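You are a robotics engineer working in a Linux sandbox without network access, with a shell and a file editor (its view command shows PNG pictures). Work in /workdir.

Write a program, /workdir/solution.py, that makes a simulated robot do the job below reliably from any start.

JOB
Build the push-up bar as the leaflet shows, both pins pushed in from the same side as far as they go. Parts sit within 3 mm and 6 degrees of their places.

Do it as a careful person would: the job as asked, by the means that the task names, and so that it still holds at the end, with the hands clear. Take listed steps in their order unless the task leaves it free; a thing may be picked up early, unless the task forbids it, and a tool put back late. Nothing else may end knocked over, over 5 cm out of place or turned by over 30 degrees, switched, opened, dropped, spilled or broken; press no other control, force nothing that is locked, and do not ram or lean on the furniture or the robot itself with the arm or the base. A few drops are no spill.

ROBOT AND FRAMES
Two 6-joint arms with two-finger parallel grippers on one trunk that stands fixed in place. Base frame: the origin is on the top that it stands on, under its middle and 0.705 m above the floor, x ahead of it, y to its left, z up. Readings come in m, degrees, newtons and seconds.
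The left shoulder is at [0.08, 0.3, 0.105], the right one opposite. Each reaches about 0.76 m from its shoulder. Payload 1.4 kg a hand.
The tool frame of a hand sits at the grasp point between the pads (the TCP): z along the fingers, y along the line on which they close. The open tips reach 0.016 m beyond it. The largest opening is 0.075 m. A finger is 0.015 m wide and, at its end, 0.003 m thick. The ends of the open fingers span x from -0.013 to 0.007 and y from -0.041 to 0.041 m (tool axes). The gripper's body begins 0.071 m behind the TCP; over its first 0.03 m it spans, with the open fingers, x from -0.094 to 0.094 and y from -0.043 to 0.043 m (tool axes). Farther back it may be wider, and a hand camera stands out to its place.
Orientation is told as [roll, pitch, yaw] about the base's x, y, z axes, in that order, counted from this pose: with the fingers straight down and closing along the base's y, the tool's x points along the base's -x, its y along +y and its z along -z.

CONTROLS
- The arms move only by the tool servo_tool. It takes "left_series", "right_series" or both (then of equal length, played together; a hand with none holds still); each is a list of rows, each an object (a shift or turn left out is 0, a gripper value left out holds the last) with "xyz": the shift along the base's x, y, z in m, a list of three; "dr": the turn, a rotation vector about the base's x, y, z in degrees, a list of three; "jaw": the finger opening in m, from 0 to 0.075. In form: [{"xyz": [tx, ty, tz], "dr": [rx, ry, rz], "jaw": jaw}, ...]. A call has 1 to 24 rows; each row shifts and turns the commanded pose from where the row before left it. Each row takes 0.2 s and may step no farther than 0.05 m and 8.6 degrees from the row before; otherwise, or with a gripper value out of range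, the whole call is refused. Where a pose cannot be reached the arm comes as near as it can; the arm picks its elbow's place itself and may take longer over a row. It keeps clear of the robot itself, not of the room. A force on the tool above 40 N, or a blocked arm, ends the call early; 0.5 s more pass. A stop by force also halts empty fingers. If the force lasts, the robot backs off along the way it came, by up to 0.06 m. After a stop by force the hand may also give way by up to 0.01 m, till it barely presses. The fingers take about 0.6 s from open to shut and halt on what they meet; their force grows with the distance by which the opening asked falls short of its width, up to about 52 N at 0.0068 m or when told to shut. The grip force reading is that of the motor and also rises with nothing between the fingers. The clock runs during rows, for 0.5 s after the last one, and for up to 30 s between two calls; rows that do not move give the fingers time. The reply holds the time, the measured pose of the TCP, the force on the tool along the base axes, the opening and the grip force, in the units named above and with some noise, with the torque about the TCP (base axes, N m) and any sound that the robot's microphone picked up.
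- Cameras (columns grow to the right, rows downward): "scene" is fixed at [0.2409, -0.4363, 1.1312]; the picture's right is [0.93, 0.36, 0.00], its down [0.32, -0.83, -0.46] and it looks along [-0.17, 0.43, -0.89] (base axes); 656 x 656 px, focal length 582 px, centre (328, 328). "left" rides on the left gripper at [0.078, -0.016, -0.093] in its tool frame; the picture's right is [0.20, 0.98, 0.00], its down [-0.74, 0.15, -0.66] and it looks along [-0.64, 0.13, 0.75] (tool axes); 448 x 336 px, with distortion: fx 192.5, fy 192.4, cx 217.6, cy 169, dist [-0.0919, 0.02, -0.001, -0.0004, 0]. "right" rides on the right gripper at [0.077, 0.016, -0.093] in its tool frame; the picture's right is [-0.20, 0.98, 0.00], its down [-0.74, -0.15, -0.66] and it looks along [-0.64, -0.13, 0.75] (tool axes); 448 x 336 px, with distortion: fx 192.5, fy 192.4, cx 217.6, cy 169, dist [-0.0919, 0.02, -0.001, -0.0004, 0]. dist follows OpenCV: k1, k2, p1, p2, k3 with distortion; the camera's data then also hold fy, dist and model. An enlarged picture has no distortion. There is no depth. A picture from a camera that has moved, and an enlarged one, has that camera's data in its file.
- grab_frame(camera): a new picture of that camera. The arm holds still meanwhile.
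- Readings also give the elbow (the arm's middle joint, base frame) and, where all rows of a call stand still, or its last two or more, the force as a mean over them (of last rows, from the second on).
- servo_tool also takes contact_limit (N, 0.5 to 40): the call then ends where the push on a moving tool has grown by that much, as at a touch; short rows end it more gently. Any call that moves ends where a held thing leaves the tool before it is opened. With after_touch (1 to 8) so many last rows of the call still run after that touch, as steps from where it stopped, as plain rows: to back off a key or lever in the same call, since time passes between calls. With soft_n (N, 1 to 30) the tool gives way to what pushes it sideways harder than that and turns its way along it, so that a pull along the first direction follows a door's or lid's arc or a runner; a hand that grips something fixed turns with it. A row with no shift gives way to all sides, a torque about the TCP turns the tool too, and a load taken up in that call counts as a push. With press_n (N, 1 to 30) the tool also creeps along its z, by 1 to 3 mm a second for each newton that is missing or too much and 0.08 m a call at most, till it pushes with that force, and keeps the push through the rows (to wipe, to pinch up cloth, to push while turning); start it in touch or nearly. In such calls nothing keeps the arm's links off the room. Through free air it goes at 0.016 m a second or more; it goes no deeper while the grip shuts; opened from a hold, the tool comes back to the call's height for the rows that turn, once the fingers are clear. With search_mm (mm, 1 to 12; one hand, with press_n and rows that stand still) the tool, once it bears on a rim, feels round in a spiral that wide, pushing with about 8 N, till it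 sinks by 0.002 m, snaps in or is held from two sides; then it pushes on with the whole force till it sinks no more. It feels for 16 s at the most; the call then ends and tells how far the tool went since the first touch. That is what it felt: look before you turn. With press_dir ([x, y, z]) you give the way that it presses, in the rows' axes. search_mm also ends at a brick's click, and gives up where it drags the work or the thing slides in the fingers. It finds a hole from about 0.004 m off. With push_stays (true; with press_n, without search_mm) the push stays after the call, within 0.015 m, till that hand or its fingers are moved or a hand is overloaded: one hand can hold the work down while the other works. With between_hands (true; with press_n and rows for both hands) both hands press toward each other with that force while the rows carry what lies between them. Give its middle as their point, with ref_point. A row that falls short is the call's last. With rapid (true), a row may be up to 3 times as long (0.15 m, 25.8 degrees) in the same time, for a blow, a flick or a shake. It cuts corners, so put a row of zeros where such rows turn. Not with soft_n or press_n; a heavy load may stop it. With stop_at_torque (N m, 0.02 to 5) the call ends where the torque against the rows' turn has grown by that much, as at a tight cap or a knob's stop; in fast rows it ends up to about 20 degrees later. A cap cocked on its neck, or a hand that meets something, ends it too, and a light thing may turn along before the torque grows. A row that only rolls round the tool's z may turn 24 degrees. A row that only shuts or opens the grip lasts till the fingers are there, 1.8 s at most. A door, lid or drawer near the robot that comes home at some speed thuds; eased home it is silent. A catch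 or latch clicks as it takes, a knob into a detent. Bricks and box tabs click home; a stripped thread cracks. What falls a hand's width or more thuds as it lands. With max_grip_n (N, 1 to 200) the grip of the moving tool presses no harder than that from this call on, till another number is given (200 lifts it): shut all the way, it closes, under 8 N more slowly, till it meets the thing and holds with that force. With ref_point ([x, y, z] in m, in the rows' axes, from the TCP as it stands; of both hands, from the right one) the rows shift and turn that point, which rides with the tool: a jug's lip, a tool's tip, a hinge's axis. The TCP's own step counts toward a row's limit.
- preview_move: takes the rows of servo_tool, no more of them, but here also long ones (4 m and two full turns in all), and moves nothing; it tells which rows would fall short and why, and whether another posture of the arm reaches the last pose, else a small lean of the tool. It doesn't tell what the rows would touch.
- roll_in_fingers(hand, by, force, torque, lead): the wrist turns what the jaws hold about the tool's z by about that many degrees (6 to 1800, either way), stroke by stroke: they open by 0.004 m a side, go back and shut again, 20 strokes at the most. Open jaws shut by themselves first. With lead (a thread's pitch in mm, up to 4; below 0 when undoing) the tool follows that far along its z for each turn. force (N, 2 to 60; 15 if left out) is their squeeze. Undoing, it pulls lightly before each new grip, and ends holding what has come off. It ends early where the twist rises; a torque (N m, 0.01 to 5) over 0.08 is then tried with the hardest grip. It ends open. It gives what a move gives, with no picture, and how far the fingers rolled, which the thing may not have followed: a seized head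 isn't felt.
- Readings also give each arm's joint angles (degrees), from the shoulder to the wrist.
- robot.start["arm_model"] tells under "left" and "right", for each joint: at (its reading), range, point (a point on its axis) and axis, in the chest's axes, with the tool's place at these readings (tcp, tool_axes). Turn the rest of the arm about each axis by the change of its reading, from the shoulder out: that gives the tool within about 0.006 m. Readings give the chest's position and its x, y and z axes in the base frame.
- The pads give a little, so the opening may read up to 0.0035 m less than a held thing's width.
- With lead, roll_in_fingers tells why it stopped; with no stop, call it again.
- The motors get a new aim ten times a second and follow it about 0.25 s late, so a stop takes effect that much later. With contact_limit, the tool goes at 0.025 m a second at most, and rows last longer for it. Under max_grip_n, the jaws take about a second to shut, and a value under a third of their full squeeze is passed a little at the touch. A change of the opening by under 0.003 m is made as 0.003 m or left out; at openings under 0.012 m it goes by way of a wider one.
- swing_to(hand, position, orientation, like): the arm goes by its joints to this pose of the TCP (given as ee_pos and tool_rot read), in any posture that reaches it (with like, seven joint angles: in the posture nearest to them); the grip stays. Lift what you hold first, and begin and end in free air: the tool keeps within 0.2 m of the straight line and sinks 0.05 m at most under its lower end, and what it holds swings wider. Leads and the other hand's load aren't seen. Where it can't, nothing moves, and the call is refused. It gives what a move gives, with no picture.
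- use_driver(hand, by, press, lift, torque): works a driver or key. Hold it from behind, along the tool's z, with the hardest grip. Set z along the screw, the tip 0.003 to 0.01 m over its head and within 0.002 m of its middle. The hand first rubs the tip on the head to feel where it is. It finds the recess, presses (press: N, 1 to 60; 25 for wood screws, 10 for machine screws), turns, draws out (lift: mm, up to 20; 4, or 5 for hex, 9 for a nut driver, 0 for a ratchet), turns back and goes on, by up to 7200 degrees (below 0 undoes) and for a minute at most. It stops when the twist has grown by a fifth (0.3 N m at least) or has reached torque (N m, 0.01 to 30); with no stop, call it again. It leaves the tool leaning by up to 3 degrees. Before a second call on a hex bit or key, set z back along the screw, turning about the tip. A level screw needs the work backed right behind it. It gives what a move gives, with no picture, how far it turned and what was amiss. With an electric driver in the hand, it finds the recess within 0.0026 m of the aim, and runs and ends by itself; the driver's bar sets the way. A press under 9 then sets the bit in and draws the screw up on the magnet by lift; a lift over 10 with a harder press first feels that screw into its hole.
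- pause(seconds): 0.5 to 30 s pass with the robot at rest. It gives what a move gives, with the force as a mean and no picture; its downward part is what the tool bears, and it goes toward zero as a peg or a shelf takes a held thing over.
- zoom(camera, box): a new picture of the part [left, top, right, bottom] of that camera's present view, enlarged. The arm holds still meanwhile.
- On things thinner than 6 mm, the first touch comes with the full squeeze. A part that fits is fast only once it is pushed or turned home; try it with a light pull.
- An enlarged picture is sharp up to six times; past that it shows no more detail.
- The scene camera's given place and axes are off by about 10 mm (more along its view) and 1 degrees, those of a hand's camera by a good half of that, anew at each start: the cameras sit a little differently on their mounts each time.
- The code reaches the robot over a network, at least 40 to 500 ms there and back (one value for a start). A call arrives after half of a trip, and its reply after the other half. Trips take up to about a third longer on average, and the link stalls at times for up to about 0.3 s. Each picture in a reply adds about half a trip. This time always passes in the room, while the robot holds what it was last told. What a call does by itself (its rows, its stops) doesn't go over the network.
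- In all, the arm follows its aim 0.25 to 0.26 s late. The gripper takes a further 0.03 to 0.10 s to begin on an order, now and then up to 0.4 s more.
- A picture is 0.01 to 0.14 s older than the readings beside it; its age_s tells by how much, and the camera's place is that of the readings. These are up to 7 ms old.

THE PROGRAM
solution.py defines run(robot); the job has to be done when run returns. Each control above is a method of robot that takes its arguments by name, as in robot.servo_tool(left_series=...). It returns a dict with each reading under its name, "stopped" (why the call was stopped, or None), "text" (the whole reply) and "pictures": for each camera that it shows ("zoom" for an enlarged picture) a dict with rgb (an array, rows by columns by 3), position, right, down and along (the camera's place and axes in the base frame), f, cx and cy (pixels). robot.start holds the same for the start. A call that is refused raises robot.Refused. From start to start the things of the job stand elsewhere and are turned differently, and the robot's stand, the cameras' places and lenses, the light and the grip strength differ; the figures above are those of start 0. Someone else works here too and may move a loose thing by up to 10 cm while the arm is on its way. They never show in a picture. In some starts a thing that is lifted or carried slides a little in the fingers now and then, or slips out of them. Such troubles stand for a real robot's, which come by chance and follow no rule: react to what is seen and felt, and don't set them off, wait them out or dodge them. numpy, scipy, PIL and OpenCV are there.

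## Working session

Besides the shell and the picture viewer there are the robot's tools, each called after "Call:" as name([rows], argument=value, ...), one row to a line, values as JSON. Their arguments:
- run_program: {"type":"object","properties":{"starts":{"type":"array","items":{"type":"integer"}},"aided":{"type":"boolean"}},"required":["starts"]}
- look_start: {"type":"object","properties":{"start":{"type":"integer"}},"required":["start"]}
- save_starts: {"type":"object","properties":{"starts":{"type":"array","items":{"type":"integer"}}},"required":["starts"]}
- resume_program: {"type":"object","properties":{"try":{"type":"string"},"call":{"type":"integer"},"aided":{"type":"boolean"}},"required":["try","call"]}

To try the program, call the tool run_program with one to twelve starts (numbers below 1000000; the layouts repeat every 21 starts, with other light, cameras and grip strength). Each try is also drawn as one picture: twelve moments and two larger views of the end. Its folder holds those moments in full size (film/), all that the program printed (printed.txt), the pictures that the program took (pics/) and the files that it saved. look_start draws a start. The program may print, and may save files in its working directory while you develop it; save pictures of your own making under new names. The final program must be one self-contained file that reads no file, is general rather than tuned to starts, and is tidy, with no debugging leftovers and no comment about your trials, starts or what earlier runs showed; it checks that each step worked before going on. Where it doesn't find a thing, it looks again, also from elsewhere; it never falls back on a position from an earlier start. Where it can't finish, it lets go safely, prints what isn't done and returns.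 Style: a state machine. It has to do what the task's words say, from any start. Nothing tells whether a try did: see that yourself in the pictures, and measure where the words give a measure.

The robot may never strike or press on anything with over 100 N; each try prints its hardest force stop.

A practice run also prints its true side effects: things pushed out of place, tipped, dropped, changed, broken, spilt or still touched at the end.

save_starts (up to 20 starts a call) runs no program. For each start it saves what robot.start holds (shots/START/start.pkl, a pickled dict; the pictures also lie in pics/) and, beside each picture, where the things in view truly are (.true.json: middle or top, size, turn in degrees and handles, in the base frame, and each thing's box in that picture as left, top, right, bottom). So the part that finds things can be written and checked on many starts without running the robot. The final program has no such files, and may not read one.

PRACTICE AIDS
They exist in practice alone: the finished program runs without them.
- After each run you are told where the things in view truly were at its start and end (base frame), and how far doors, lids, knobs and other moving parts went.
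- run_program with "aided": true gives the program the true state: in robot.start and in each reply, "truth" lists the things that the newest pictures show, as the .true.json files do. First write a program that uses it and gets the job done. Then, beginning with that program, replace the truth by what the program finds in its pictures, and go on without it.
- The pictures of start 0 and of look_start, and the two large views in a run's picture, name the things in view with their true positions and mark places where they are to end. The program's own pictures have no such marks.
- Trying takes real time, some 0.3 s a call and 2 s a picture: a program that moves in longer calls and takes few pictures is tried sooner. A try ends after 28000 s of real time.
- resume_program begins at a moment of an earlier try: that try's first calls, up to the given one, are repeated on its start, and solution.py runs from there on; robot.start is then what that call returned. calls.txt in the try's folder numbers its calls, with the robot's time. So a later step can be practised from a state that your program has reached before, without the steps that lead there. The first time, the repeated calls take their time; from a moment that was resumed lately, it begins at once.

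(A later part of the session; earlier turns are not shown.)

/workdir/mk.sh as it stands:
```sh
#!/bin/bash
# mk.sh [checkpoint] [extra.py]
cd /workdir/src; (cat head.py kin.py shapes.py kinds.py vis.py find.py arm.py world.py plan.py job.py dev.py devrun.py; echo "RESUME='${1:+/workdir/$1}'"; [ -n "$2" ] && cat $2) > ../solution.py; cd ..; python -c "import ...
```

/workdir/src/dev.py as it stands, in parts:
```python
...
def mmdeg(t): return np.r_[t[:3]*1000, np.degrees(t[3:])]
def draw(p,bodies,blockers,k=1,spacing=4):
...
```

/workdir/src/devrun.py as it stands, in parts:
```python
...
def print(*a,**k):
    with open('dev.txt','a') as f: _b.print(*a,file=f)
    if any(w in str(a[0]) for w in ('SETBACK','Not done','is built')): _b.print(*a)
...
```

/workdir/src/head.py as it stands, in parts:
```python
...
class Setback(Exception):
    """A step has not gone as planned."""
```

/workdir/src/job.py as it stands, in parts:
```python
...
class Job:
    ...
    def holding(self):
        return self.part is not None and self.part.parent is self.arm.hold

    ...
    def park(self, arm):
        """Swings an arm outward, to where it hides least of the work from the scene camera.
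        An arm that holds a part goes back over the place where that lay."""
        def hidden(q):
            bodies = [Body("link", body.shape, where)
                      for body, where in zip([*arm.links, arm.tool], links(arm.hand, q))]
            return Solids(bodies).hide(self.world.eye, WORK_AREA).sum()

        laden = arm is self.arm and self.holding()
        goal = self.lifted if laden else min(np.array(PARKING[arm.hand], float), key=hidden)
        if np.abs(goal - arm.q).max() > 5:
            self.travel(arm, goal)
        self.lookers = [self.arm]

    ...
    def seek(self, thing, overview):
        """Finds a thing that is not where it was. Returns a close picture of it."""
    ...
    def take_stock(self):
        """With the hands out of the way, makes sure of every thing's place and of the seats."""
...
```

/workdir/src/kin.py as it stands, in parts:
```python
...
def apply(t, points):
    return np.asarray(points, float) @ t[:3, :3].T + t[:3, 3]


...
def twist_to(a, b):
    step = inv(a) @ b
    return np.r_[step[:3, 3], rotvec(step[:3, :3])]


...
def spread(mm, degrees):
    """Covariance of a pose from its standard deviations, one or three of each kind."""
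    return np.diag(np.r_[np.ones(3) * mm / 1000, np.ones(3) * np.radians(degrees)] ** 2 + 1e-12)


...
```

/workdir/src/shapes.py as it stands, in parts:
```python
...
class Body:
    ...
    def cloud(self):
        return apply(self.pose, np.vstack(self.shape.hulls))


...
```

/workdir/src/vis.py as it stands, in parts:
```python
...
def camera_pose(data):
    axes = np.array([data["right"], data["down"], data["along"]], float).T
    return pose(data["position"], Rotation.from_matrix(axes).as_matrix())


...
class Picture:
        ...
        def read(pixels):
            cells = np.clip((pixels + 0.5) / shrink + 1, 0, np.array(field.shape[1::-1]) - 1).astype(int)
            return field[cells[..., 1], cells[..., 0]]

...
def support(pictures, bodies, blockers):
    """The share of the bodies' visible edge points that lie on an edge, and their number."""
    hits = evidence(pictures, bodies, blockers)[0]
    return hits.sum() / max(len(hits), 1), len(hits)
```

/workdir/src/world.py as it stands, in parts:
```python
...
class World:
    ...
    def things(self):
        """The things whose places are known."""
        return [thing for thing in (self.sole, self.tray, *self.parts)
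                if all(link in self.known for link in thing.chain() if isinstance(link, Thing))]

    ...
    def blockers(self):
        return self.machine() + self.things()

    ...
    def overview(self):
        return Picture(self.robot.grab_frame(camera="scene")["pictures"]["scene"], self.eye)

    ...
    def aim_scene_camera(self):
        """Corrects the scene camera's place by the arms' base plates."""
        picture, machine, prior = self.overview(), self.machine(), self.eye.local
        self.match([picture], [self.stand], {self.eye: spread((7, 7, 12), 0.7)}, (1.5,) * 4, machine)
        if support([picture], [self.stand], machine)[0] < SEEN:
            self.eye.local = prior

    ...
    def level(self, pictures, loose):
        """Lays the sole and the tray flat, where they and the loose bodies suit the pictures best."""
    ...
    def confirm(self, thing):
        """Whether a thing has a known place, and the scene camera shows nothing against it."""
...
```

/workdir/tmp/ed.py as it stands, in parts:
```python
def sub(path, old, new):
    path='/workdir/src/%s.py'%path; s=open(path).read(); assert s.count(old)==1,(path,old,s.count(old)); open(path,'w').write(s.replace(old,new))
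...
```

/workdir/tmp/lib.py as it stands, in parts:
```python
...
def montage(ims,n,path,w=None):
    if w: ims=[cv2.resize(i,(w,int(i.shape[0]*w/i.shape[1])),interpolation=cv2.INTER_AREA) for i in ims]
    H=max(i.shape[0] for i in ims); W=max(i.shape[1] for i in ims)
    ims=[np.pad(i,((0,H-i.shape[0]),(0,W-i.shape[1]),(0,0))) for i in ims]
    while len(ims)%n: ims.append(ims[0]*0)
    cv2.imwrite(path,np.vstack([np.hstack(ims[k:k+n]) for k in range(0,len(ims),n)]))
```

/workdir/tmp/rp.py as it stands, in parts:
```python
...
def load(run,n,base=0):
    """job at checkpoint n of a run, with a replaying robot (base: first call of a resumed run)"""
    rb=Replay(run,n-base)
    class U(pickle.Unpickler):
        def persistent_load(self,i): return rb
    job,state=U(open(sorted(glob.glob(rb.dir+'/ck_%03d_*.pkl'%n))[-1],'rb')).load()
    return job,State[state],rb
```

```bash
cd /workdir && cat src/dev.py src/devrun.py; cat tmp/ed.py tmp/sum.py tmp/rp.py tmp/rs.py tmp/p1.py
```

```text
# ---------------------------------------------------------------- dev helpers
import pickle as _pickle, time as _time, traceback as _tb
np.set_printoptions(precision=2, suppress=True, linewidth=200)
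class Rec:
    """records every call"""
    def __init__(self, robot):
        self._r = robot; self.start = robot.start; self.Refused = robot.Refused; self.log = [("start", {}, self._strip(robot.start))]
    def _strip(self, r):
        out = dict(r)
        out["pictures"] = {k: {a: b for a, b in p.items() if a != "rgb"} for k, p in r.get("pictures", {}).items()}
        return out
    def __getattr__(self, name):
        if name.startswith('__'): raise AttributeError(name)
        def f(**kw):
            try:
                r = getattr(self._r, name)(**kw)
            except self.Refused as e:
                self.log.append((name, kw, {"refused": str(e)})); raise
            self.log.append((name, kw, self._strip(r)))
            return r
        return f
    def save(self):
        _pickle.dump(self.log, open("log.pkl", "wb"))
def truth(r, name):
    return [o for o in r["truth"] if o["name"] == name]
def tool_frame(yaw, lean=0.0, side=0.0):
    return turn(EZ, yaw) @ turn(EY, -lean) @ turn(EX, side) @ TOOL_DOWN
def mmdeg(t): return np.r_[t[:3]*1000, np.degrees(t[3:])]
def draw(p,bodies,blockers,k=1,spacing=4):
    im=cv2.resize(np.ascontiguousarray(p.rgb[:,:,::-1]),None,fx=k,fy=k,interpolation=cv2.INTER_CUBIC); so=Solids(blockers)
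    for b in bodies:
        pts,ways=p.outline(b,so,spacing)
        if not len(pts): continue
        px,n=p.normals(b,pts,ways); off,c=p.edges_near(px,n,3)
        for (u,v),o,cc in zip(px,off,c):
            cv2.circle(im,(int(round(((u+.5)*k-.5)*16)),int(round(((v+.5)*k-.5)*16))),14,(0,255,0) if abs(o)<1.2 and cc>FAINT else (255,0,255),-1,cv2.LINE_AA,4)
    return im

# ---------------------------------------------------------------- dev run
import sys as _sys, types as _types, os as _os
_m=_types.ModuleType('_sol'); _sys.modules['_sol']=_m
for _k,_v in list(globals().items()):
    if isinstance(_v,type) and _v.__module__==__name__: _v.__module__='_sol'; setattr(_m,_k,_v)
class _P(_pickle.Pickler):
    def persistent_id(self,o): return 'robot' if isinstance(o,Rec) else None
_N=[0]; _REC=[None]
import builtins as _b
def print(*a,**k):
    with open('dev.txt','a') as f: _b.print(*a,file=f)
    if any(w in str(a[0]) for w in ('SETBACK','Not done','is built')): _b.print(*a)
def _n(): return _N[0]+len(_REC[0].log)-1
def _truth(): 
    return next((r['truth'] for _,_,r in _REC[0].log[::-1] if r.get('truth')),None)
def _errs(things,limit=1.2):
    s=''; tr=_truth()
    for t in (things if tr else []):
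        c=(lambda p:(p.min(0)+p.max(0))/2)(np.vstack(t.shape.hulls)); c=apply(t.pose,c)*1000
        o=[o for o in tr if t.name in o['name']]
        if o:
            o=min(o,key=lambda o:np.linalg.norm(np.array(o['centre'])*1000-c)); e=c-np.array(o['centre'])*1000
            if np.abs(e).max()>limit: s+=' ERR%s%s'%(t.name[:3],_v(e))
    return s
def _v(a): return '('+' '.join('%.1f'%x for x in a)+')'
_refit=World.refit
def _refit2(self,arms,ps,loose):
    t0=_time.process_time(); b4={b:b.local for b in [*loose,self.sole,self.tray]}; e0=[a.drift.error(a.q) for a in arms]
    out=_refit(self,arms,ps,loose); bl=self.blockers(); th=self.things()
    s='   #%d'%_n()
    for p in ps: s+=' [%s'%p.camera.name[0]+''.join(' %s%.0f/%d'%(t.name[0],100*r[0],r[1]) for t in th for r in [support([p],[t],bl)] if r[1]>12)+']'
    for a,e in zip(arms,e0):
        d=mmdeg(a.drift.error(a.q)-e)
        if np.abs(d).max()>1: s+=' d%s%s'%(a.hand[0].upper(),_v(d))
    for b in b4:
        d=mmdeg(twist_to(b4[b],b.local))
        if np.abs(d).max()>1: s+=' d%s%s'%(b.name[:4],_v(d))
    s+=_errs([t for t in th if t is not self.tray and (t.parent is not self.tray or t in loose)],1.6)
    if out: s+=' MISSING '+','.join(b.name for b in out)
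    print(s,'%.0fs'%(_time.process_time()-t0))
    ims=[draw(p,th,bl) for p in ps]; H=max(i.shape[0] for i in ims)
    cv2.imwrite('look_%03d.jpg'%_n(),np.hstack([cv2.resize(i,(i.shape[1]*H//i.shape[0],H)) for i in ims]))
    return out
World.refit=_refit2
_sight=Job.sight
def _sight2(self):
    o=_sight(self); t=self.target; w=nearest_twin(t.kind,self.part.pose,t.back(0))
    print('      short %.1f aside %.1f turned %.1f'%(o[0]*1000,o[1]*1000,o[2]),_v(1000*apply(inv(t.body.pose)@w@inv(t.lying),-t.depth*EZ)[:2]),'w%.1f'%(1000*self.arm.width))
    return o
Job.sight=_sight2
_confirm=World.confirm
def _confirm2(self,t):
    b4=t.local; o=_confirm(self,t); d=mmdeg(twist_to(b4,t.local))
    if t in self.known and (not o or np.abs(d).max()>0): print('   confirm#%d'%_n(),t.name,o,_v(d))
    return o
World.confirm=_confirm2
_find=World.find
def _find2(self,t,p,c,r,arm=None,hints=()):
    t0=_time.process_time(); o=_find(self,t,p,c,r,arm,hints)
    print('   find#%d'%_n(),t.name,p.camera.name,_v(c*1000),'->',o and _v(t.pose[:3,3]*1000)+_v(t.pose[:3,2])+' %.2f'%support([o],[t],self.blockers())[0],'%.0fs'%(_time.process_time()-t0))
    if o: cv2.imwrite('find_%03d.jpg'%_n(),draw(o,self.things(),self.blockers()))
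    return o
World.find=_find2
_step=Job.step
def _step2(self,state):
    if state.name in ('SURVEY','CHOOSE','CARRY','ENTER','RECOVER','PUSH','INSPECT'): _P(open('ck_%03d_%s.pkl'%(_n(),state.name),'wb')).dump((self,state.name))
    t0=_time.process_time()
    print('%s #%d t=%.0f'%(state.name,_n(),self.arm.reply['clock']))
    if 'before' in globals(): before(self,state)
    try: new=_step(self,state)
    except Exception as e:
        print('  SETBACK #%d'%_n(),type(e).__name__,e)
        if not isinstance(e,Setback): print('SETBACK',_tb.format_exc())
        if len(self.setbacks)>=DEV_SETBACKS: return State.DONE
        raise
    if state is State.CHOOSE and new is not State.INSPECT:
        T=self.part.pose@self.grasp.pose; print('  plan',self.arm.hand,self.part.name,'->',self.target.name,'z in part',_v(self.grasp.pose[:3,2]),'%.0fs'%(_time.process_time()-t0))
    if state is State.WAKE: print('  mounts',[_v(mmdeg(twist_to(a.mount,a.camera.local))) for a in self.world.arms.values()])
    if state in (State.SURVEY,State.INSPECT): print('  ',[(t.name,_v(t.pose[:3,3]*1000),round(math.degrees(math.atan2(t.pose[1,0],t.pose[0,0])),1)) for t in (self.world.sole,self.world.tray)],[bool(s.part) for s in self.seats],_errs(self.world.things()))
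    if state is State.RELEASE: print('  released',_errs([self.part],0))
    return new
Job.step=_step2
DEV_SETBACKS=5
def run(robot):
    robot=Rec(robot); _REC[0]=robot
    try:
        if RESUME and robot.start['clock']>0:
            class U(_pickle.Unpickler):
                def persistent_load(self,i): return robot
            job,state=U(open(RESUME,'rb')).load(); _N[0]=int(RESUME.split('ck_')[1][:3]); state=State[state]
            if 'patch' in globals(): state=patch(job,state)
            job.run(state)
        else: Job(robot).run()
    finally: robot.save()
def sub(path, old, new):
    path='/workdir/src/%s.py'%path; s=open(path).read(); assert s.count(old)==1,(path,old,s.count(old)); open(path,'w').write(s.replace(old,new))
def cut(path,a,b,new):
    path='/workdir/src/%s.py'%path; s=open(path).read(); i=s.index(a); j=s.index(b,i) if b else len(s); open(path,'w').write(s[:i]+new+s[j:])
"""short account of runs"""
import sys,glob,re
for pat in sys.argv[1:]:
  for d in sorted(glob.glob('/workdir/runs/%s*'%pat)):
    try: L=open(d+'/dev.txt').read().split('\n')
    except FileNotFoundError: continue
    out=d.split('/')[-1]+':'; st=''
    for l in L:
        m=re.match(r'([A-Z_]+) #(\d+)',l)
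        if m:
            st=m[1]
            if st in('ENTER','PUSH','LAY','SURVEY','INSPECT'): out+=' '+st[0]
        elif m:=re.match(r'\s+plan (\w)\w+ (\w+).*-> (.*) z in',l): out+='\n  %s %s>%s'%(m[1],m[2][:3],m[3][:3])
        elif m:=re.match(r'\s+short (\S+) aside (\S+)',l):
            if st=='ENTER': out+=' %.0f/%s'%(float(m[1]),m[2])
            elif st=='PUSH': out+=' '+m[1]
        elif 'SETBACK' in l: out+=' !!'+l.strip()[8:90].replace('Setback ','')
        elif 'MISSING' in l: out+=' (miss%s %s)'%(l.split()[0],l.split('MISSING')[1].split()[0])
        elif 'find#' in l and 't=' not in l and int(re.search(r'#(\d+)',l)[1])>14: out+=' {%s}'%re.sub(r'\(.*?\) ','',l.strip(),count=1)[4:70]
        elif 'confirm' in l and 'False' in l: out+=' {%s}'%l.strip()[7:].split('(')[0]
        elif 'built' in l: out+=' BUILT'
        elif 'Not done' in l: out+=l
    print(out)
"""replay helpers"""
exec(open('/workdir/tmp/lib.py').read())
import types
_m=types.ModuleType('_sol'); sys.modules['_sol']=_m
for _k,_v in list(globals().items()):
    if isinstance(_v,type): setattr(_m,_k,_v)
class Replay:
    class Refused(Exception): pass
    def __init__(self,run,at=0):
        self.dir=glob.glob('runs/%03d_*'%run)[0] if isinstance(run,int) else run
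        self.log=pickle.load(open(self.dir+'/log.pkl','rb'))
        js=sorted(glob.glob(self.dir+'/pics/*.json')); pool=[(j,json.load(open(j))) for j in js if 'true' not in j]
        self.files={}
        for i,(name,kw,r) in enumerate(self.log):
            for k,p in r.get('pictures',{}).items():
                for j,d in pool:
                    if j.endswith('_%s.json'%k) and abs(d['f']-p['f'])<.02 and abs(d['cx']-p['cx'])<.02 and np.abs(np.subtract(d['position'],p['position'])).max()<1e-4:
                        self.files[i,k]=j[:-5]+'.png'; pool.remove((j,d)); break
        self.n=at; self.start=self.reply(0)
    def reply(self,i):
        r=dict(self.log[i][2]); r['pictures']={k:dict(p,rgb=cv2.imread(self.files[i,k])[:,:,::-1].copy()) for k,p in r.get('pictures',{}).items() if (i,k) in self.files}
        return r
    def __getattr__(self,name):
        if name.startswith('__'): raise AttributeError(name)
        def f(**kw):
            self.n+=1
            assert self.log[self.n][0]==name,(self.n,self.log[self.n][0],name)
            return self.reply(self.n)
        return f
def load(run,n,base=0):
    """job at checkpoint n of a run, with a replaying robot (base: first call of a resumed run)"""
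    rb=Replay(run,n-base)
    class U(pickle.Unpickler):
        def persistent_load(self,i): return rb
    job,state=U(open(sorted(glob.glob(rb.dir+'/ck_%03d_*.pkl'%n))[-1],'rb')).load()
    return job,State[state],rb
"""re-run the sights of a run from a checkpoint"""
exec(open('/workdir/tmp/rp.py').read())
def fresh(job):
    w=job.world
    for t,k in zip([w.sole,w.tray,*w.parts],[sole_kind,tray_kind,upright_kind,upright_kind,bar_kind,pin_kind,pin_kind]):
        t.shape=t.kind.shape=k().shape
    for s in job.seats[:2]: s.body.shape=socket_shape()
    for a in w.arms.values():
        for f,side in zip(a.fingers,(-1,1)): f.shape=finger_shape(side)
def groups(rb,a,b):
    g={}
    for i in range(a+1,b+2):
        name,kw,r=rb.log[i] if i<len(rb.log) else ('end',{}, {})
        if name=='zoom': g[kw['camera']]=i
        else:
            if g: yield 'look',g; g={}
            if i<=b and name!='grab_frame' and 'clock' in r: yield 'move',(kw,r)
def err(t,r):
    c=(lambda p:(p.min(0)+p.max(0))/2)(np.vstack(t.shape.hulls)); c=apply(t.pose,c)*1000
    if t.name=='sole': c[2]-=1.5
    o=[o for o in r.get('truth',[]) if t.name in o['name']]
    return min((c-np.array(o['centre'])*1000 for o in o),key=np.linalg.norm) if o else np.full(3,np.nan)
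def resight(run,n,b,show=True,save=None,prep=None):
    job,state,rb=load(run,n); fresh(job); w=job.world; out=[]
    if prep: prep(job)
    for what,g in groups(rb,n,b):
        if what=='move':
            for h,a in w.arms.items():
                if h+'_series' in g[0]: a.note(g[1])
            continue
        ps={c:Picture(rb.reply(i)['pictures']['zoom'],w.eye if c=='scene' else w.arms[c].camera) for c,i in g.items()}
        arms=[w.arms[c] for c in g if c!='scene']; i=max(g.values())
        if not arms: continue
        t0=time.process_time()
        loose={job.arm.hold:job.play}|job.marks() if job.arm in arms else {}
        if job.arm in arms and job.target.span: job.part.place(nearest_twin(job.part.kind,job.part.pose,job.target.back(0)),job.arm.hold)
        miss=w.refit(arms,list(ps.values()),loose,12); o=job.target.offset(job.part); r=rb.log[i][2]; e=err(job.part,r)-err(w.sole,r)
        out.append((i,o,e))
        if show: print('#%d'%i,''.join(c[0] for c in g),'short %.1f aside %.1f'%(o[0]*1e3,o[1]*1e3),'rel err',e.round(1),'hold',mmdeg(twist_to(np.eye(4),job.arm.hold.local)).round(1),[b.name for b in miss],'%.1fs'%(time.process_time()-t0))
        if save: cv2.imwrite(save%i,np.hstack([cv2.resize(im,(im.shape[1]*336//im.shape[0],336)) for p in ps.values() for im in [draw(p,w.things(),w.blockers())]]))
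    return out
exec(open('/workdir/tmp/lib.py').read())
def setup(i,shift=(0,0),dyaw=0):
    class R:
        start=pickle.load(open(f'shots/{i}/start.pkl','rb'))
        class Refused(Exception): pass
    tr={o['name']:o for o in json.load(open(f'shots/{i}/pics/000_scene.true.json'))['things']}
    j=Job(R); w=j.world
    w.sole.local=pose(np.r_[np.add(tr['bar sole']['centre'][:2],shift),.024],turn(EZ,tr['bar sole']['yaw']+dyaw)); w.tray.local=pose(tr['bar tray']['centre'][:2]+[0],turn(EZ,tr['bar tray']['yaw']))
    w.known|={w.sole,w.tray}
    for a in w.arms.values():
        a.swing=lambda path,a=a:a.stands_at(forward(a.hand,np.array(path[-1])))
        a.stands_at(forward(a.hand,np.array(PARKING[a.hand][0],float)))
    j.map_table()
    return j
def lean(g): return round(math.degrees(math.atan2(-g.pose[2,0],-g.pose[2,2])))
def simulate(j,stop=None):
    out=''
    for _ in range(12):
        try:
            if j.choose() is State.INSPECT: break
            a,p=j.arm,j.part
            pl=[x for x in j.planners(p) if x.arm is a][0]; r0=pl.pick(p.kind,p.pose,j.grasp)[0]; r,tw=pl.put(j.target,j.grasp)
            out+=' |%s%s%s %d %.1f %.1f'%('R:' if a.hand=='right' else '',p.name[:3],'' if j.target in j.seats else '*',lean(j.grasp),r0,r)
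            a.width=j.grasp.width+SPARE
            j.travel(a,p.pose@j.grasp.pose@pose(-BACK_OFF*EZ)); a.stands_at(p.pose@j.grasp.pose); p.place(p.pose,a.hold); a.width=j.grasp.width
            a.stands_at(shifted(a.tool.pose,LIFT*EZ)); j.hover(j.target)
            if j.target in j.pin_seats:
                j.world.look=lambda arms,*a:setattr(arms[0].drift,'q',arms[0].q)
                t=j.target
                if not j.watch():
                    j.sight=lambda:0; j.play=None; j.show_pin(); out+=' B' if j.play is STEADY else ' NOSHOW'
                if len(j.lookers)<2: pass
                else:
                    c=apply(inv(j.target.body.pose),j.helper.camera.pose[:3,3]); d=np.linalg.norm(c); out+=' W(d%.2f ax%.1f el%d)'%(d,c[2]/d,math.degrees(math.asin((j.helper.camera.pose[2,3]-.102)/d)))
                if j.target is not t: j.park(j.helper); j.hover(t)
                if j.target.body.local[1,3]>0: out+=' +side'
            a.stands_at(j.tool_at(j.target.back(0))@pose(-BACK_OFF*EZ)); j.target.take(p); a.width=j.grasp.width+SPARE
            if j.target in j.seats: j.target.part=p
            j.park(j.helper)
            if stop and stop(j): break
        except Setback as e: out+=' FAIL %s'%e; break
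    return out
if __name__=='__main__':
  for i in map(int,sys.argv[1:]):
    j=setup(i); t0=time.time()
    print('%2d'%i+simulate(j),'%.0fs'%(time.time()-t0),flush=True)
```

```bash
cd /workdir && cat tmp/lib.py; echo ------; cat tmp/f1.py; echo ------; ls -lt tmp | head -30; ls shots/0 shots/0/pics
```

```text
import os,json,pickle,glob,sys,time
os.chdir('/workdir')
exec(''.join(open('src/%s.py'%n).read() for n in 'head kin shapes kinds vis find arm world plan job dev'.split() if os.path.exists('src/%s.py'%n)))
def montage(ims,n,path,w=None):
    if w: ims=[cv2.resize(i,(w,int(i.shape[0]*w/i.shape[1])),interpolation=cv2.INTER_AREA) for i in ims]
    H=max(i.shape[0] for i in ims); W=max(i.shape[1] for i in ims)
    ims=[np.pad(i,((0,H-i.shape[0]),(0,W-i.shape[1]),(0,0))) for i in ims]
    while len(ims)%n: ims.append(ims[0]*0)
    cv2.imwrite(path,np.vstack([np.hstack(ims[k:k+n]) for k in range(0,len(ims),n)]))
------
exec(open('/workdir/tmp/lib.py').read())
KS,KT=sole_kind(),tray_kind(); stand=Body('stand',stand_shape()); ims=[]
for i in range(20):
    class R: start=pickle.load(open(f'shots/{i}/start.pkl','rb'))
    tr={o['name']:o for o in json.load(open(f'shots/{i}/pics/000_scene.true.json'))['things']}
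    arms=[Arm(R,h) for h in SIDE]; rb=[stand]+[b for a in arms for b in a.bodies]
    d=R.start['pictures']['scene']; eye=Body('scene',local=camera_pose(d)); p=Picture(d,eye)
    sh,sc=p.best_shift([stand],Solids(rb),0.045*p.f,1)
    prior=eye.local; eye.local=nudged(eye.local,[0,0,0,sh[1]/p.f,-sh[0]/p.f,0])
    fit([p],[stand],{eye:spread((7,7,12),.7)},rb,(4,3,2,2),{eye:prior},3)
    out='%2d stand %.2f %.2f/%d'%(i,sc,*support([p],[stand],rb)); T=[]
    for K,nm in((KS,'bar sole'),(KT,'bar tray')):
        t0=time.time(); th=Thing(K); res=[]
        for c in propose(p,th,np.array([.33,.07]),.42,[0],rb):
            th.local=c; fit([p],[th],{th:spread((8,8,0),(0,0,4))},rb+[th],(4,3,2,2),spacing=3)
            res.append((support([p],[th],rb+[th])[0],colour_match(p,th,rb),th.local))
        res.sort(key=lambda r:-r[0]-.3*r[1]); th.local=res[0][2]; T.append(th)
        yaw=math.degrees(math.atan2(th.local[1,0],th.local[0,0]))
        out+=' | %s %s yaw %.1f sup %s col %.2f %.1fs'%(K.name,(th.local[:2,3]-tr[nm]['centre'][:2])*1000,(yaw-tr[nm]['yaw']+90)%(180 if K is KS else 360)-90,np.array([r[0] for r in res[:3]]),res[0][1],time.time()-t0)
    print(out); ims.append(draw(p,[stand]+T,rb+T))
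montage(ims[:12],4,'tmp/a.png',490)
------
total 32220
-rw-r--r-- 1 agent agent  711608 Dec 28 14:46 g.jpg
-rw-r--r-- 1 agent agent    1597 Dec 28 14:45 cs.py
-rw-r--r-- 1 agent agent     662 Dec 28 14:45 c7.py
-rw-r--r-- 1 agent agent     937 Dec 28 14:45 c6.py
-rw-r--r-- 1 agent agent     525 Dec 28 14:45 c4.py
-rw-r--r-- 1 agent agent     629 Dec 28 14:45 c3.py
-rw-r--r-- 1 agent agent    7438 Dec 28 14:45 e.py
-rw-r--r-- 1 agent agent    1311 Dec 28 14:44 r2.py
-rw-r--r-- 1 agent agent    1131 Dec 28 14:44 c10.py
-rw-r--r-- 1 agent agent    1136 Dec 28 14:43 c9.py
-rw-r--r-- 1 agent agent    1353 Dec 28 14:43 c8.py
-rw-r--r-- 1 agent agent     496 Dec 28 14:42 s1.py
-rw-r--r-- 1 agent agent   27407 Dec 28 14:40 drift_015_start1.pkl
-rw-r--r-- 1 agent agent   17839 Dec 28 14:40 o2
-rw-r--r-- 1 agent agent   23392 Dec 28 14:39 drift_016_start0.pkl
-rw-r--r-- 1 agent agent   14819 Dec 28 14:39 o1
-rw-r--r-- 1 agent agent   23267 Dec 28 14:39 drift_016_start2.pkl
-rw-r--r-- 1 agent agent    2274 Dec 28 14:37 drift_016_start5.pkl
-rw-r--r-- 1 agent agent   13291 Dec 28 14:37 drift_016_start3.pkl
-rw-r--r-- 1 agent agent     722 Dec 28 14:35 c5.py
-rw-r--r-- 1 agent agent    1039 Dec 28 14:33 c2.py
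-rw-r--r-- 1 agent agent    2682 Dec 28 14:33 ex.py
-rw-r--r-- 1 agent agent     917 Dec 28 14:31 c1.py
drwxr-xr-x 2 agent agent   16384 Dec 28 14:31 cases
-rw-r--r-- 1 agent agent    1704 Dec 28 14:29 mkcases.py
-rw-r--r-- 1 agent agent     461 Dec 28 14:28 m1.py
-rw-r--r-- 1 agent agent    1198 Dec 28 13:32 sum.py
-rw-r--r-- 1 agent agent     570 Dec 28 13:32 r1.py
-rw-r--r-- 1 agent agent    2397 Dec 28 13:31 rs.py
shots/0:
pics
start.pkl

shots/0/pics:
000_left.json
000_left.png
000_left.true.json
000_right.json
000_right.png
000_right.true.json
000_scene.json
000_scene.png
000_scene.true.json
```

```bash
cd /workdir && cat > tmp/f2.py <<'EOF'
exec(open('/workdir/tmp/lib.py').read())
exec(open('/workdir/tmp/rs.py').read().split('def fresh')[0]) if 0 else None
def err(t,tr):
    c=(lambda p:(p.min(0)+p.max(0))/2)(np.vstack(t.shape.hulls)); c=apply(t.pose,c)*1000
    o=[o for o in tr if t.name in o['name']]
    return min((c-np.array(o['centre'])*1000 for o in o),key=np.linalg.norm) if o else np.full(3,np.nan)
class Fake:
    class Refused(Exception): pass
    def __init__(s,i): s.start=pickle.load(open(f'shots/{i}/start.pkl','rb')); s.n=0
    def grab_frame(s,camera): return {'pictures':{camera:s.start['pictures'][camera]}}
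    def zoom(s,camera,box):
        s.n+=1
        d=dict(s.start['pictures'][camera]); l,t,r,b=box; k=d['rgb'].shape[1]/(r-l)
        d['rgb']=cv2.resize(np.ascontiguousarray(d['rgb'][t:b,l:r]),d['rgb'].shape[1::-1],interpolation=cv2.INTER_CUBIC)
        d['f']*=k; d['cx']=(d['cx']-l)*k; d['cy']=(d['cy']-t)*k
        return {'pictures':{'zoom':d}}
ims=[]
for i in map(int,sys.argv[1:]):
    rb=Fake(i); tr=json.load(open(f'shots/{i}/pics/000_scene.true.json'))['things']
    j=Job(rb); w=j.world; j.park=lambda a:None; t0=time.process_time()
    def nope(*a): raise Setback('hand search')
    j.take_bearings=nope
    w.aim_scene_camera(); d=mmdeg(twist_to(camera_pose(w.lens),w.eye.local)); t1=time.process_time()
    try: j.take_stock(); s=''
    except Setback as e: s=str(e)
    print(i,'eye',d.round(1),'%.0fs %.0fs'%(t1-t0,time.process_time()-t1),rb.n,s,[(t.name[:3],err(t,tr).round(0).tolist()) for t in w.things()][:3],[p.parent is w.tray for p in w.parts].count(True),flush=True)
EOF
(python tmp/f2.py 0 1 2 3 4 5 6 7 8 9 > tmp/o1 2>&1 &) ; python tmp/f2.py 10 11 12 13 14 15 16 17 18 19 > tmp/o2 2>&1; sleep 10; cat tmp/o1 tmp/o2
```

```text
0 eye [ 1.  -3.7 13.8  0.6  0.2  0.3] 0s 11s 7  [('sol', [0.0, 0.0, 2.0]), ('tra', [1.0, -0.0, -0.0]), ('upr', [1.0, 0.0, -1.0])] 5
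1 eye [ 2.6  0.7  1.8 -0.2  0.8  0.2] 1s 9s 7  [('sol', [0.0, 1.0, 2.0]), ('tra', [-1.0, 1.0, 0.0]), ('upr', [-0.0, 2.0, -0.0])] 5
2 eye [ 0.4  2.2  4.5 -0.6  0.  -0. ] 0s 7s 7  [('sol', [1.0, -1.0, 2.0]), ('tra', [0.0, -0.0, -0.0]), ('upr', [1.0, -1.0, -1.0])] 5
3 eye [-0.5  4.6  7.2 -1.2 -0.3 -0. ] 0s 18s 11  [('sol', [-1.0, -0.0, 2.0]), ('tra', [-0.0, -0.0, -0.0]), ('upr', [-1.0, 1.0, -1.0])] 3
4 eye [  2.5  -0.5 -15.9   0.    0.7   0.2] 0s 11s 7  [('sol', [0.0, -1.0, 2.0]), ('tra', [0.0, 1.0, -0.0]), ('upr', [-0.0, 1.0, -1.0])] 5
5 eye [ 0.7 -1.   8.1  0.2  0.  -0. ] 0s 7s 7  [('sol', [-0.0, -0.0, 2.0]), ('tra', [0.0, 0.0, -0.0]), ('upr', [-1.0, 1.0, -1.0])] 5
6 eye [ 0.2 -1.9 15.3  0.2 -0.   0.2] 0s 11s 7  [('sol', [0.0, -1.0, 2.0]), ('tra', [-0.0, -0.0, -0.0]), ('upr', [-0.0, -0.0, -1.0])] 5
7 eye [  3.6   3.9 -11.5  -0.3   0.8  -0.1] 0s 7s 7  [('sol', [-1.0, 1.0, 2.0]), ('tra', [-1.0, 2.0, -0.0]), ('upr', [-1.0, 2.0, -1.0])] 5
8 eye [ 0.8  0.3  2.6 -0.2  0.2  0.5] 0s 7s 7  [('sol', [0.0, -0.0, 2.0]), ('tra', [-1.0, 0.0, -0.0]), ('upr', [-0.0, -0.0, -1.0])] 5
9 eye [ -0.1  -0.9 -11.9   0.5  -0.1  -0.3] 0s 9s 7  [('sol', [0.0, -0.0, 1.0]), ('tra', [-1.0, -0.0, 0.0]), ('upr', [-0.0, 0.0, -1.0])] 5
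10 eye [-1.8  3.1  0.8 -0.1 -0.4 -0.4] 0s 8s 7  [('sol', [-0.0, -0.0, 2.0]), ('tra', [-1.0, 0.0, -0.0]), ('upr', [-1.0, -0.0, -1.0])] 5
11 eye [-6.7  0.2  4.1 -0.1 -0.7  0.7] 0s 36s 59 hand search [('sol', [0.0, -0.0, 2.0]), ('tra', [-0.0, 0.0, -0.0]), ('upr', [0.0, 0.0, -1.0])] 5
12 eye [-4.4  1.9  5.3 -0.7 -0.9  0.6] 0s 10s 7  [('sol', [-0.0, 0.0, 1.0]), ('tra', [0.0, 1.0, 0.0]), ('upr', [-0.0, 2.0, -1.0])] 5
13 eye [-2.3 -5.7 -4.8  1.1 -0.4  0.7] 0s 10s 7  [('sol', [0.0, 0.0, 1.0]), ('tra', [-0.0, 1.0, 0.0]), ('upr', [0.0, 0.0, -1.0])] 5
14 eye [-0.6 -1.3 13.9  0.3 -0.2 -0.3] 0s 6s 7  [('sol', [-0.0, -0.0, 2.0]), ('tra', [-1.0, 0.0, -0.0]), ('upr', [-2.0, 0.0, -1.0])] 5
15 eye [-0.7  2.1 -6.3 -0.8 -0.4 -0.3] 0s 11s 7  [('sol', [-0.0, 0.0, 2.0]), ('tra', [-0.0, 2.0, -0.0]), ('upr', [-0.0, 2.0, -0.0])] 5
16 eye [ 4.3  0.6 34.6  0.   0.9 -0.1] 0s 8s 7  [('sol', [-0.0, 1.0, 2.0]), ('tra', [1.0, 1.0, -0.0]), ('upr', [0.0, 2.0, -1.0])] 5
17 eye [ 1.6  0.1 -0.5 -0.   0.2 -0.8] 0s 14s 7  [('sol', [0.0, 0.0, 2.0]), ('tra', [0.0, -0.0, -0.0]), ('upr', [1.0, 0.0, -1.0])] 5
18 eye [-1.4  3.2  1.8 -0.9 -0.4 -0.1] 0s 10s 7  [('sol', [-0.0, 0.0, 2.0]), ('tra', [-0.0, 1.0, -0.0]), ('upr', [0.0, 1.0, -1.0])] 5
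19 eye [-3.8  2.2 -9.5 -0.4  0.2  1.3] 0s 9s 7  [('sol', [0.0, -0.0, 2.0]), ('tra', [1.0, 1.0, -0.0]), ('upr', [1.0, 1.0, -1.0])] 5
```

```bash
cd /workdir && cat > tmp/f3.py <<'EOF'
exec(open('/workdir/tmp/f2.py').read().split('ims=[]')[0])
ims=[]
for i in (3,11):
    rb=Fake(i); j=Job(rb); w=j.world; j.park=lambda a:None
    w.aim_scene_camera(); ov=w.overview(); cl=[j.seek(t,ov) for t in (w.sole,w.tray)]; w.level([ov,*cl],{w.eye: spread((6, 6, 10), 0.6)})
    for p in w.parts:
        z=w.zoom(p.cloud()); s0=support([z],[p],w.blockers()); c=w.confirm(p); print(i,p.name,c,s0)
        ims.append(draw(z,[p],w.blockers()))
montage(ims,5,'tmp/a.png',380)
EOF
python tmp/f3.py
```

```text
3 upright True (np.float64(0.6338587144446806), 305)
3 upright False (np.float64(0.4980575534925686), 311)
3 grip bar True (np.float64(0.5839038832744111), 317)
3 pin False (np.float64(0.5359575301858315), 61)
3 pin True (np.float64(0.6040889954505851), 25)
11 upright True (np.float64(0.6031966735391403), 311)
11 upright True (np.float64(0.2904318254411499), 279)
11 grip bar True (np.float64(0.6698261207337636), 137)
11 pin True (np.float64(0.5847496969855716), 29)
11 pin False (np.float64(0.3924984780470832), 30)
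```

View /workdir/tmp/a.png

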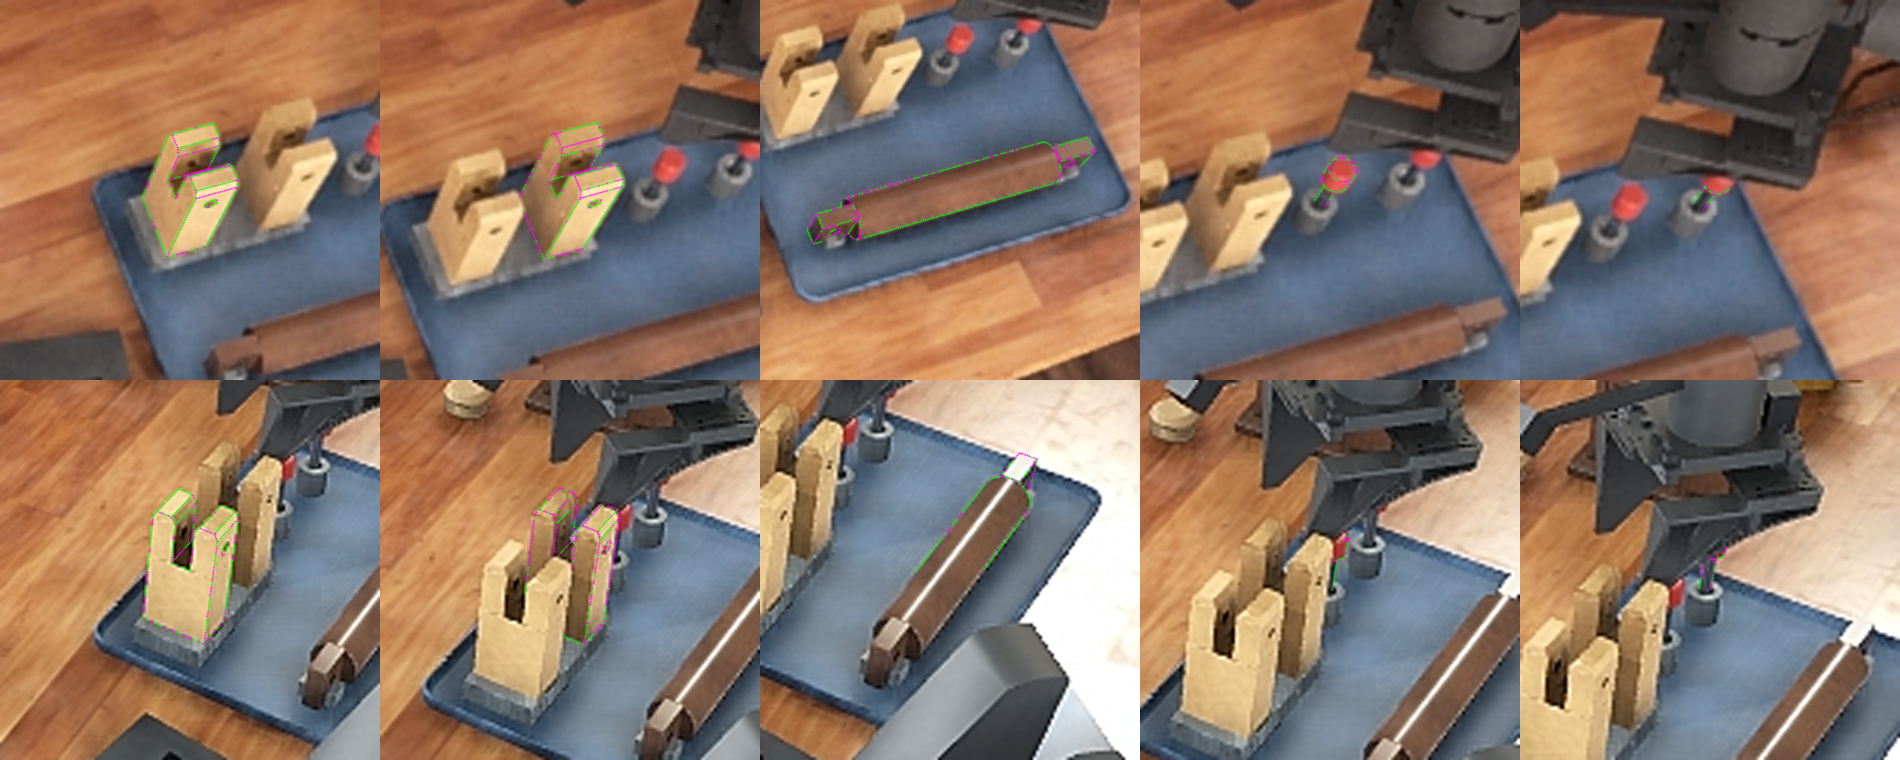

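```bash
cd /workdir && python - <<'EOF'
exec(open('tmp/ed.py').read())
sub('job',"""        laden = arm is self.arm and self.holding()
        goal""","""        laden = arm is self.arm and self.holding() and self.lifted is not None
        goal""")
EOF
./mk.sh
```

```text
(no output)
```

Call:
run_program(starts=[3,5,4,6], aided=true)

```text
start 3: the program ran to its end; ended at 599 s after 261 calls; force stops 0; side effects: none; picture: runs/017_start3/film.png
truly, at the start (base frame, m): bar sole middle [0.211, -0.041, 0.012], turned 32.0 degrees; grip bar middle [0.455, 0.155, 0.022], turned 41.0 degrees; bar upright middle [0.304, 0.168, 0.063], turned 41.0 degrees; locking pin middle [0.413, 0.264, 0.041], turned 41.0 degrees; bar upright middle [0.356, 0.215, 0.063], turned 41.0 degrees; locking pin middle [0.461, 0.307, 0.041], turned 41.0 degrees; bar tray middle [0.419, 0.197, 0.014], turned 41.0 degrees; coffee pad middle [0.371, 0.513, 0.018], turned 135.0 degrees; coffee pad middle [0.371, 0.513, 0.006], turned 135.0 degrees; coffee mill middle [0.516, 0.502, 0.083], turned 45.0 degrees; coffee mill drawer middle [0.532, 0.486, 0.032], slid to 0.0 (shut 0.0, open 0.075); coffee mill crank middle [0.564, 0.549, 0.198], turned to 0.0 degrees (shut 0.0, open 360.0); coffee dripper middle [0.333, 0.626, 0.159], turned -55.0 degrees; coffee carafe middle [0.335, 0.623, 0.058], turned -55.0 degrees; cup of coffee beans middle [0.544, 0.629, 0.035], turned 135.0 degrees; mug middle [0.662, 0.583, 0.046], turned -75.0 degrees
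truly, at the end (base frame, m): bar sole middle [0.211, -0.041, 0.012], turned 32.0 degrees; grip bar middle [0.21, -0.04, 0.102], turned 33.0 degrees; bar upright middle [0.122, -0.097, 0.066], turned -148.0 degrees; locking pin middle [0.126, -0.103, 0.101], turned -148.0 degrees; bar upright middle [0.299, 0.015, 0.066], turned 32.0 degrees; locking pin middle [0.302, 0.01, 0.101], turned 34.0 degrees; coffee dripper middle [0.333, 0.626, 0.159], turned -55.0 degrees; coffee carafe middle [0.335, 0.623, 0.058], turned -55.0 degrees; coffee pad middle [0.371, 0.513, 0.018], turned 135.0 degrees; coffee pad middle [0.371, 0.513, 0.006], turned 135.0 degrees; coffee mill crank middle [0.564, 0.549, 0.198], turned to 0.0 degrees (shut 0.0, open 360.0); coffee mill middle [0.516, 0.502, 0.083], turned 45.0 degrees
truly, parts that move: coffee mill drawer slides from 0 (shut) to 75 (open) mm: 0 at the start, 0 to 0 on the way, 0 at the end; coffee mill crank turns from 0 (shut) to 360 (open) degrees: 0 at the start, 0 to 0 on the way, 0 at the end
The push-up bar is built, with both pins pushed home from the same side.

start 5: the program ran to its end; ended at 751 s after 391 calls; force stops 0; side effects: none; picture: runs/017_start5/film.png
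truly, at the start (base frame, m): bar sole middle [0.16, -0.044, 0.012], turned 35.0 degrees; grip bar middle [0.451, 0.163, 0.022], turned 50.0 degrees; bar upright middle [0.3, 0.153, 0.063], turned 50.0 degrees; locking pin middle [0.393, 0.264, 0.041], turned 50.0 degrees; bar upright middle [0.345, 0.207, 0.063], turned 50.0 degrees; locking pin middle [0.435, 0.314, 0.041], turned 50.0 degrees; bar tray middle [0.409, 0.198, 0.014], turned 50.0 degrees; coffee pad middle [0.371, 0.513, 0.018], turned 135.0 degrees; coffee pad middle [0.371, 0.513, 0.006], turned 135.0 degrees; coffee mill middle [0.516, 0.502, 0.083], turned 45.0 degrees; coffee mill crank middle [0.564, 0.549, 0.198], turned to 0.0 degrees (shut 0.0, open 360.0); coffee carafe middle [0.335, 0.623, 0.058], turned -55.0 degrees; cup of coffee beans middle [0.544, 0.629, 0.035], turned 135.0 degrees; mug middle [0.662, 0.583, 0.046], turned -75.0 degrees
truly, at the end (base frame, m): bar sole middle [0.16, -0.044, 0.012], turned 35.0 degrees; grip bar middle [0.16, -0.044, 0.102], turned 35.0 degrees; bar upright middle [0.074, -0.105, 0.066], turned -145.0 degrees; locking pin middle [0.077, -0.11, 0.101], turned -145.0 degrees; bar upright middle [0.246, 0.016, 0.066], turned -145.0 degrees; locking pin middle [0.25, 0.011, 0.101], turned -145.0 degrees; coffee carafe middle [0.335, 0.623, 0.058], turned -55.0 degrees; coffee pad middle [0.371, 0.513, 0.018], turned 135.0 degrees; coffee pad middle [0.371, 0.513, 0.006], turned 135.0 degrees; coffee mill crank middle [0.564, 0.549, 0.198], turned to 0.0 degrees (shut 0.0, open 360.0); coffee mill middle [0.516, 0.502, 0.083], turned 45.0 degrees; cup of coffee beans middle [0.544, 0.629, 0.035], turned 135.0 degrees; bar tray middle [0.41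, 0.198, 0.014], turned 50.0 degrees; kitchen scale middle [0.488, 0.785, 0.009], turned 45.0 degrees
truly, parts that move: coffee mill crank turns from 0 (shut) to 360 (open) degrees: 0 at the start, 0 to 0 on the way, 0 at the end; coffee mill drawer slides from 0 (shut) to 75 (open) mm: 0 at the start, 0 to 0 on the way, 0 at the end
  SETBACK #53 Setback the first upright does not go in
  SETBACK #163 Setback not seen as expected: hold
  SETBACK #196 Setback not seen as expected: socket
  SETBACK #217 Setback not seen as expected: hold
The push-up bar is built, with both pins pushed home from the same side.

start 4: the program ran to its end; ended at 554 s after 288 calls; force stops 0; side effects: pb pin1 is still touched; picture: runs/017_start4/film.png
truly, at the start (base frame, m): bar sole middle [0.213, 0.004, 0.012], turned 47.0 degrees; grip bar middle [0.527, 0.225, 0.022], turned 38.0 degrees; bar upright middle [0.377, 0.246, 0.063], turned 38.0 degrees; locking pin middle [0.49, 0.336, 0.041], turned 38.0 degrees; bar upright middle [0.432, 0.29, 0.063], turned 38.0 degrees; locking pin middle [0.541, 0.377, 0.041], turned 38.0 degrees; bar tray middle [0.493, 0.268, 0.014], turned 38.0 degrees; coffee pad middle [0.442, 0.583, 0.018], turned 135.0 degrees; coffee pad middle [0.442, 0.583, 0.006], turned 135.0 degrees; coffee mill middle [0.587, 0.573, 0.083], turned 45.0 degrees; coffee mill drawer middle [0.603, 0.557, 0.032], slid to 0.0 (shut 0.0, open 0.075); coffee mill crank middle [0.634, 0.62, 0.198], turned to 0.0 degrees (shut 0.0, open 360.0); coffee dripper middle [0.404, 0.696, 0.159], turned -55.0 degrees; coffee carafe middle [0.406, 0.693, 0.058], turned -55.0 degrees
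truly, at the end (base frame, m): bar sole middle [0.213, 0.004, 0.012], turned 47.0 degrees; grip bar middle [0.213, 0.004, 0.102], turned -133.0 degrees; bar upright middle [0.142, -0.073, 0.066], turned -134.0 degrees; locking pin middle [0.146, -0.077, 0.101], turned -134.0 degrees; bar upright middle [0.285, 0.08, 0.066], turned 47.0 degrees; locking pin middle [0.348, 0.019, 0.106], turned -173.0 degrees; bar tray middle [0.493, 0.268, 0.014], turned 38.0 degrees
truly, parts that move: coffee mill drawer slides from 0 (shut) to 75 (open) mm: 0 at the start, 0 to 0 on the way, 0 at the end; coffee mill crank turns from 0 (shut) to 360 (open) degrees: 0 at the start, 0 to 0 on the way, 0 at the end
  SETBACK #73 Setback not seen as expected: socket
  SETBACK #241 Setback not seen as expected: hold
  SETBACK #247 Setback not seen as expected: hold
  SETBACK #264 Setback not seen as expected: hold
  SETBACK #271 Setback not seen as expected: hold
  SETBACK #288 Setback not seen as expected: hold

start 6: the program ran to its end; ended at 595 s after 279 calls; force stops 0; side effects: none; picture: runs/017_start6/film.png
truly, at the start (base frame, m): bar sole middle [0.183, 0.0, 0.012], turned 45.0 degrees; grip bar middle [0.462, 0.158, 0.022], turned 47.0 degrees; bar upright middle [0.31, 0.157, 0.063], turned 47.0 degrees; locking pin middle [0.409, 0.263, 0.041], turned 47.0 degrees; bar upright middle [0.358, 0.208, 0.063], turned 47.0 degrees; locking pin middle [0.453, 0.31, 0.041], turned 47.0 degrees; bar tray middle [0.422, 0.196, 0.014], turned 47.0 degrees; coffee pad middle [0.371, 0.513, 0.018], turned 135.0 degrees; coffee pad middle [0.371, 0.513, 0.006], turned 135.0 degrees; coffee mill middle [0.516, 0.502, 0.083], turned 45.0 degrees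; coffee mill crank middle [0.564, 0.549, 0.198], turned to 0.0 degrees (shut 0.0, open 360.0); coffee dripper middle [0.333, 0.626, 0.159], turned -55.0 degrees; coffee carafe middle [0.335, 0.623, 0.058], turned -55.0 degrees; cup of coffee beans middle [0.544, 0.629, 0.035], turned 135.0 degrees
truly, at the end (base frame, m): bar sole middle [0.183, 0.0, 0.012], turned 45.0 degrees; grip bar middle [0.183, 0.0, 0.102], turned 45.0 degrees; bar upright middle [0.109, -0.074, 0.066], turned -135.0 degrees; locking pin middle [0.114, -0.079, 0.101], turned -135.0 degrees; bar upright middle [0.257, 0.074, 0.066], turned 44.0 degrees; locking pin middle [0.262, 0.07, 0.101], turned -136.0 degrees; coffee dripper middle [0.333, 0.626, 0.159], turned -55.0 degrees; coffee carafe middle [0.335, 0.623, 0.058], turned -55.0 degrees; coffee pad middle [0.371, 0.513, 0.018], turned 135.0 degrees; coffee pad middle [0.371, 0.513, 0.006], turned 135.0 degrees; coffee mill crank middle [0.564, 0.549, 0.198], turned to 0.0 degrees (shut 0.0, open 360.0); coffee mill middle [0.516, 0.502, 0.083], turned 45.0 degrees; coffee mill drawer middle [0.532, 0.486, 0.032], slid to 0.0 (shut 0.0, open 0.075)
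truly, parts that move: coffee mill crank turns from 0 (shut) to 360 (open) degrees: 0 at the start, 0 to 0 on the way, 0 at the end; coffee mill drawer slides from 0 (shut) to 75 (open) mm: 0 at the start, 0 to 0 on the way, 0 at the end
  SETBACK #122 Setback not seen as expected: hold
  SETBACK #162 Setback not seen as expected: hold
The push-up bar is built, with both pins pushed home from the same side.
```

```bash
cd /workdir && python tmp/sum.py 017
```

```text
017_start3: S
  l upr>fir E 18/3.2 20/0.9 4/0.8 P 1.3
  l upr>sec E 20/1.7 20/1.0 16/1.3 20/0.6 8/0.5 P 1.1
  l gri>gri E 47/2.7 44/2.2 44/1.0 36/1.4 P 26.4 17.2 2.3
  r pin>fir E 62/3.9 61/0.3 47/0.1 P 33.4 20.2 6.3 0.5
  l pin>spo L
  r pin>sec E 62/4.3 62/0.3 49/1.2 P 36.1 23.0 11.8 0.3 I BUILT
017_start4: S
  l upr>fir E 19/1.6 21/0.5 10/0.4 P 1.0
  l upr>sec E 18/0.9 (miss#73 socket) !!#73 not seen as expected: socket E 21/0.8 9/0.3 P 1.0
  l gri>gri E 42/1.3 46/0.3 32/0.4 P 20.3 6.2 1.1
  l pin>spo L
  l pin>fir E 62/7.2 62/2.5 60/2.2 60/0.9 50/0.9 P 38.6 27.3 14.6 1.0 0.4
  l pin>spo L
  l pin>sec (miss#241 hold) !!#241 not seen as expected: hold (miss#247 hold) !!#247 not seen as expected: hold S
  l pin>sec (miss#264 hold) !!#264 not seen as expected: hold (miss#271 hold) !!#271 not seen as expected: hold S
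  l pin>sec (miss#288 hold) !!#288 not seen as expected: hold
017_start5: S
  l upr>fir E 18/1.3 22/0.8 17/1.1 25/1.3 17/1.5 19/1.7 17/1.1 17/0.9 !!#53 the first upright does not go in E 23/4.1 21/1.3 8/0.6 P 0.7
  l upr>sec E 20/2.3 19/1.9 18/1.9 20/1.2 16/2.7 22/0.9 9/0.3 P 0.9
  l gri>gri E 42/2.7 44/1.5 43/1.9 46/1.6 44/0.9 31/1.5 P 15.7 -0.2
  l pin>spo (miss#163 hold) !!#163 not seen as expected: hold L
  l pin>fir E 61/5.9 61/1.2 (miss#196 socket) !!#196 not seen as expected: socket E 59/4.3 61/0.4 48/0.2 P 33.6 17.0 (miss#217 hold) !!#217 not seen as expected: hold S
  l pin>spo L
  r gri>gri P 1.1
  l pin>fir E 63/15.2 61/18.2 62/0.8 50/1.0 P 36.2 23.5 11.5 -0.2
  l pin>spo L
  l pin>sec E 62/1.6 62/1.1 48/0.9 P 35.4 23.4 8.2 0.1 I BUILT
017_start6: S
  l upr>fir E 26/2.1 21/1.2 8/0.4 P 1.1
  l upr>sec E 20/3.1 21/0.5 7/0.5 P 1.2
  l gri>gri E 43/1.2 46/1.1 31/1.3 P 18.5 2.7 0.1
  l pin>spo (miss#122 hold) !!#122 not seen as expected: hold L
  l pin>fir E 62/7.7 61/4.3 (miss#162 hold) !!#162 not seen as expected: hold E 62/1.0 47/0.3 P 33.0 19.5 5.1 -0.1
  l pin>spo L
  l pin>sec E 60/1.4 62/0.4 49/0.3 P 34.6 20.1 6.1 0.3 I BUILT
```

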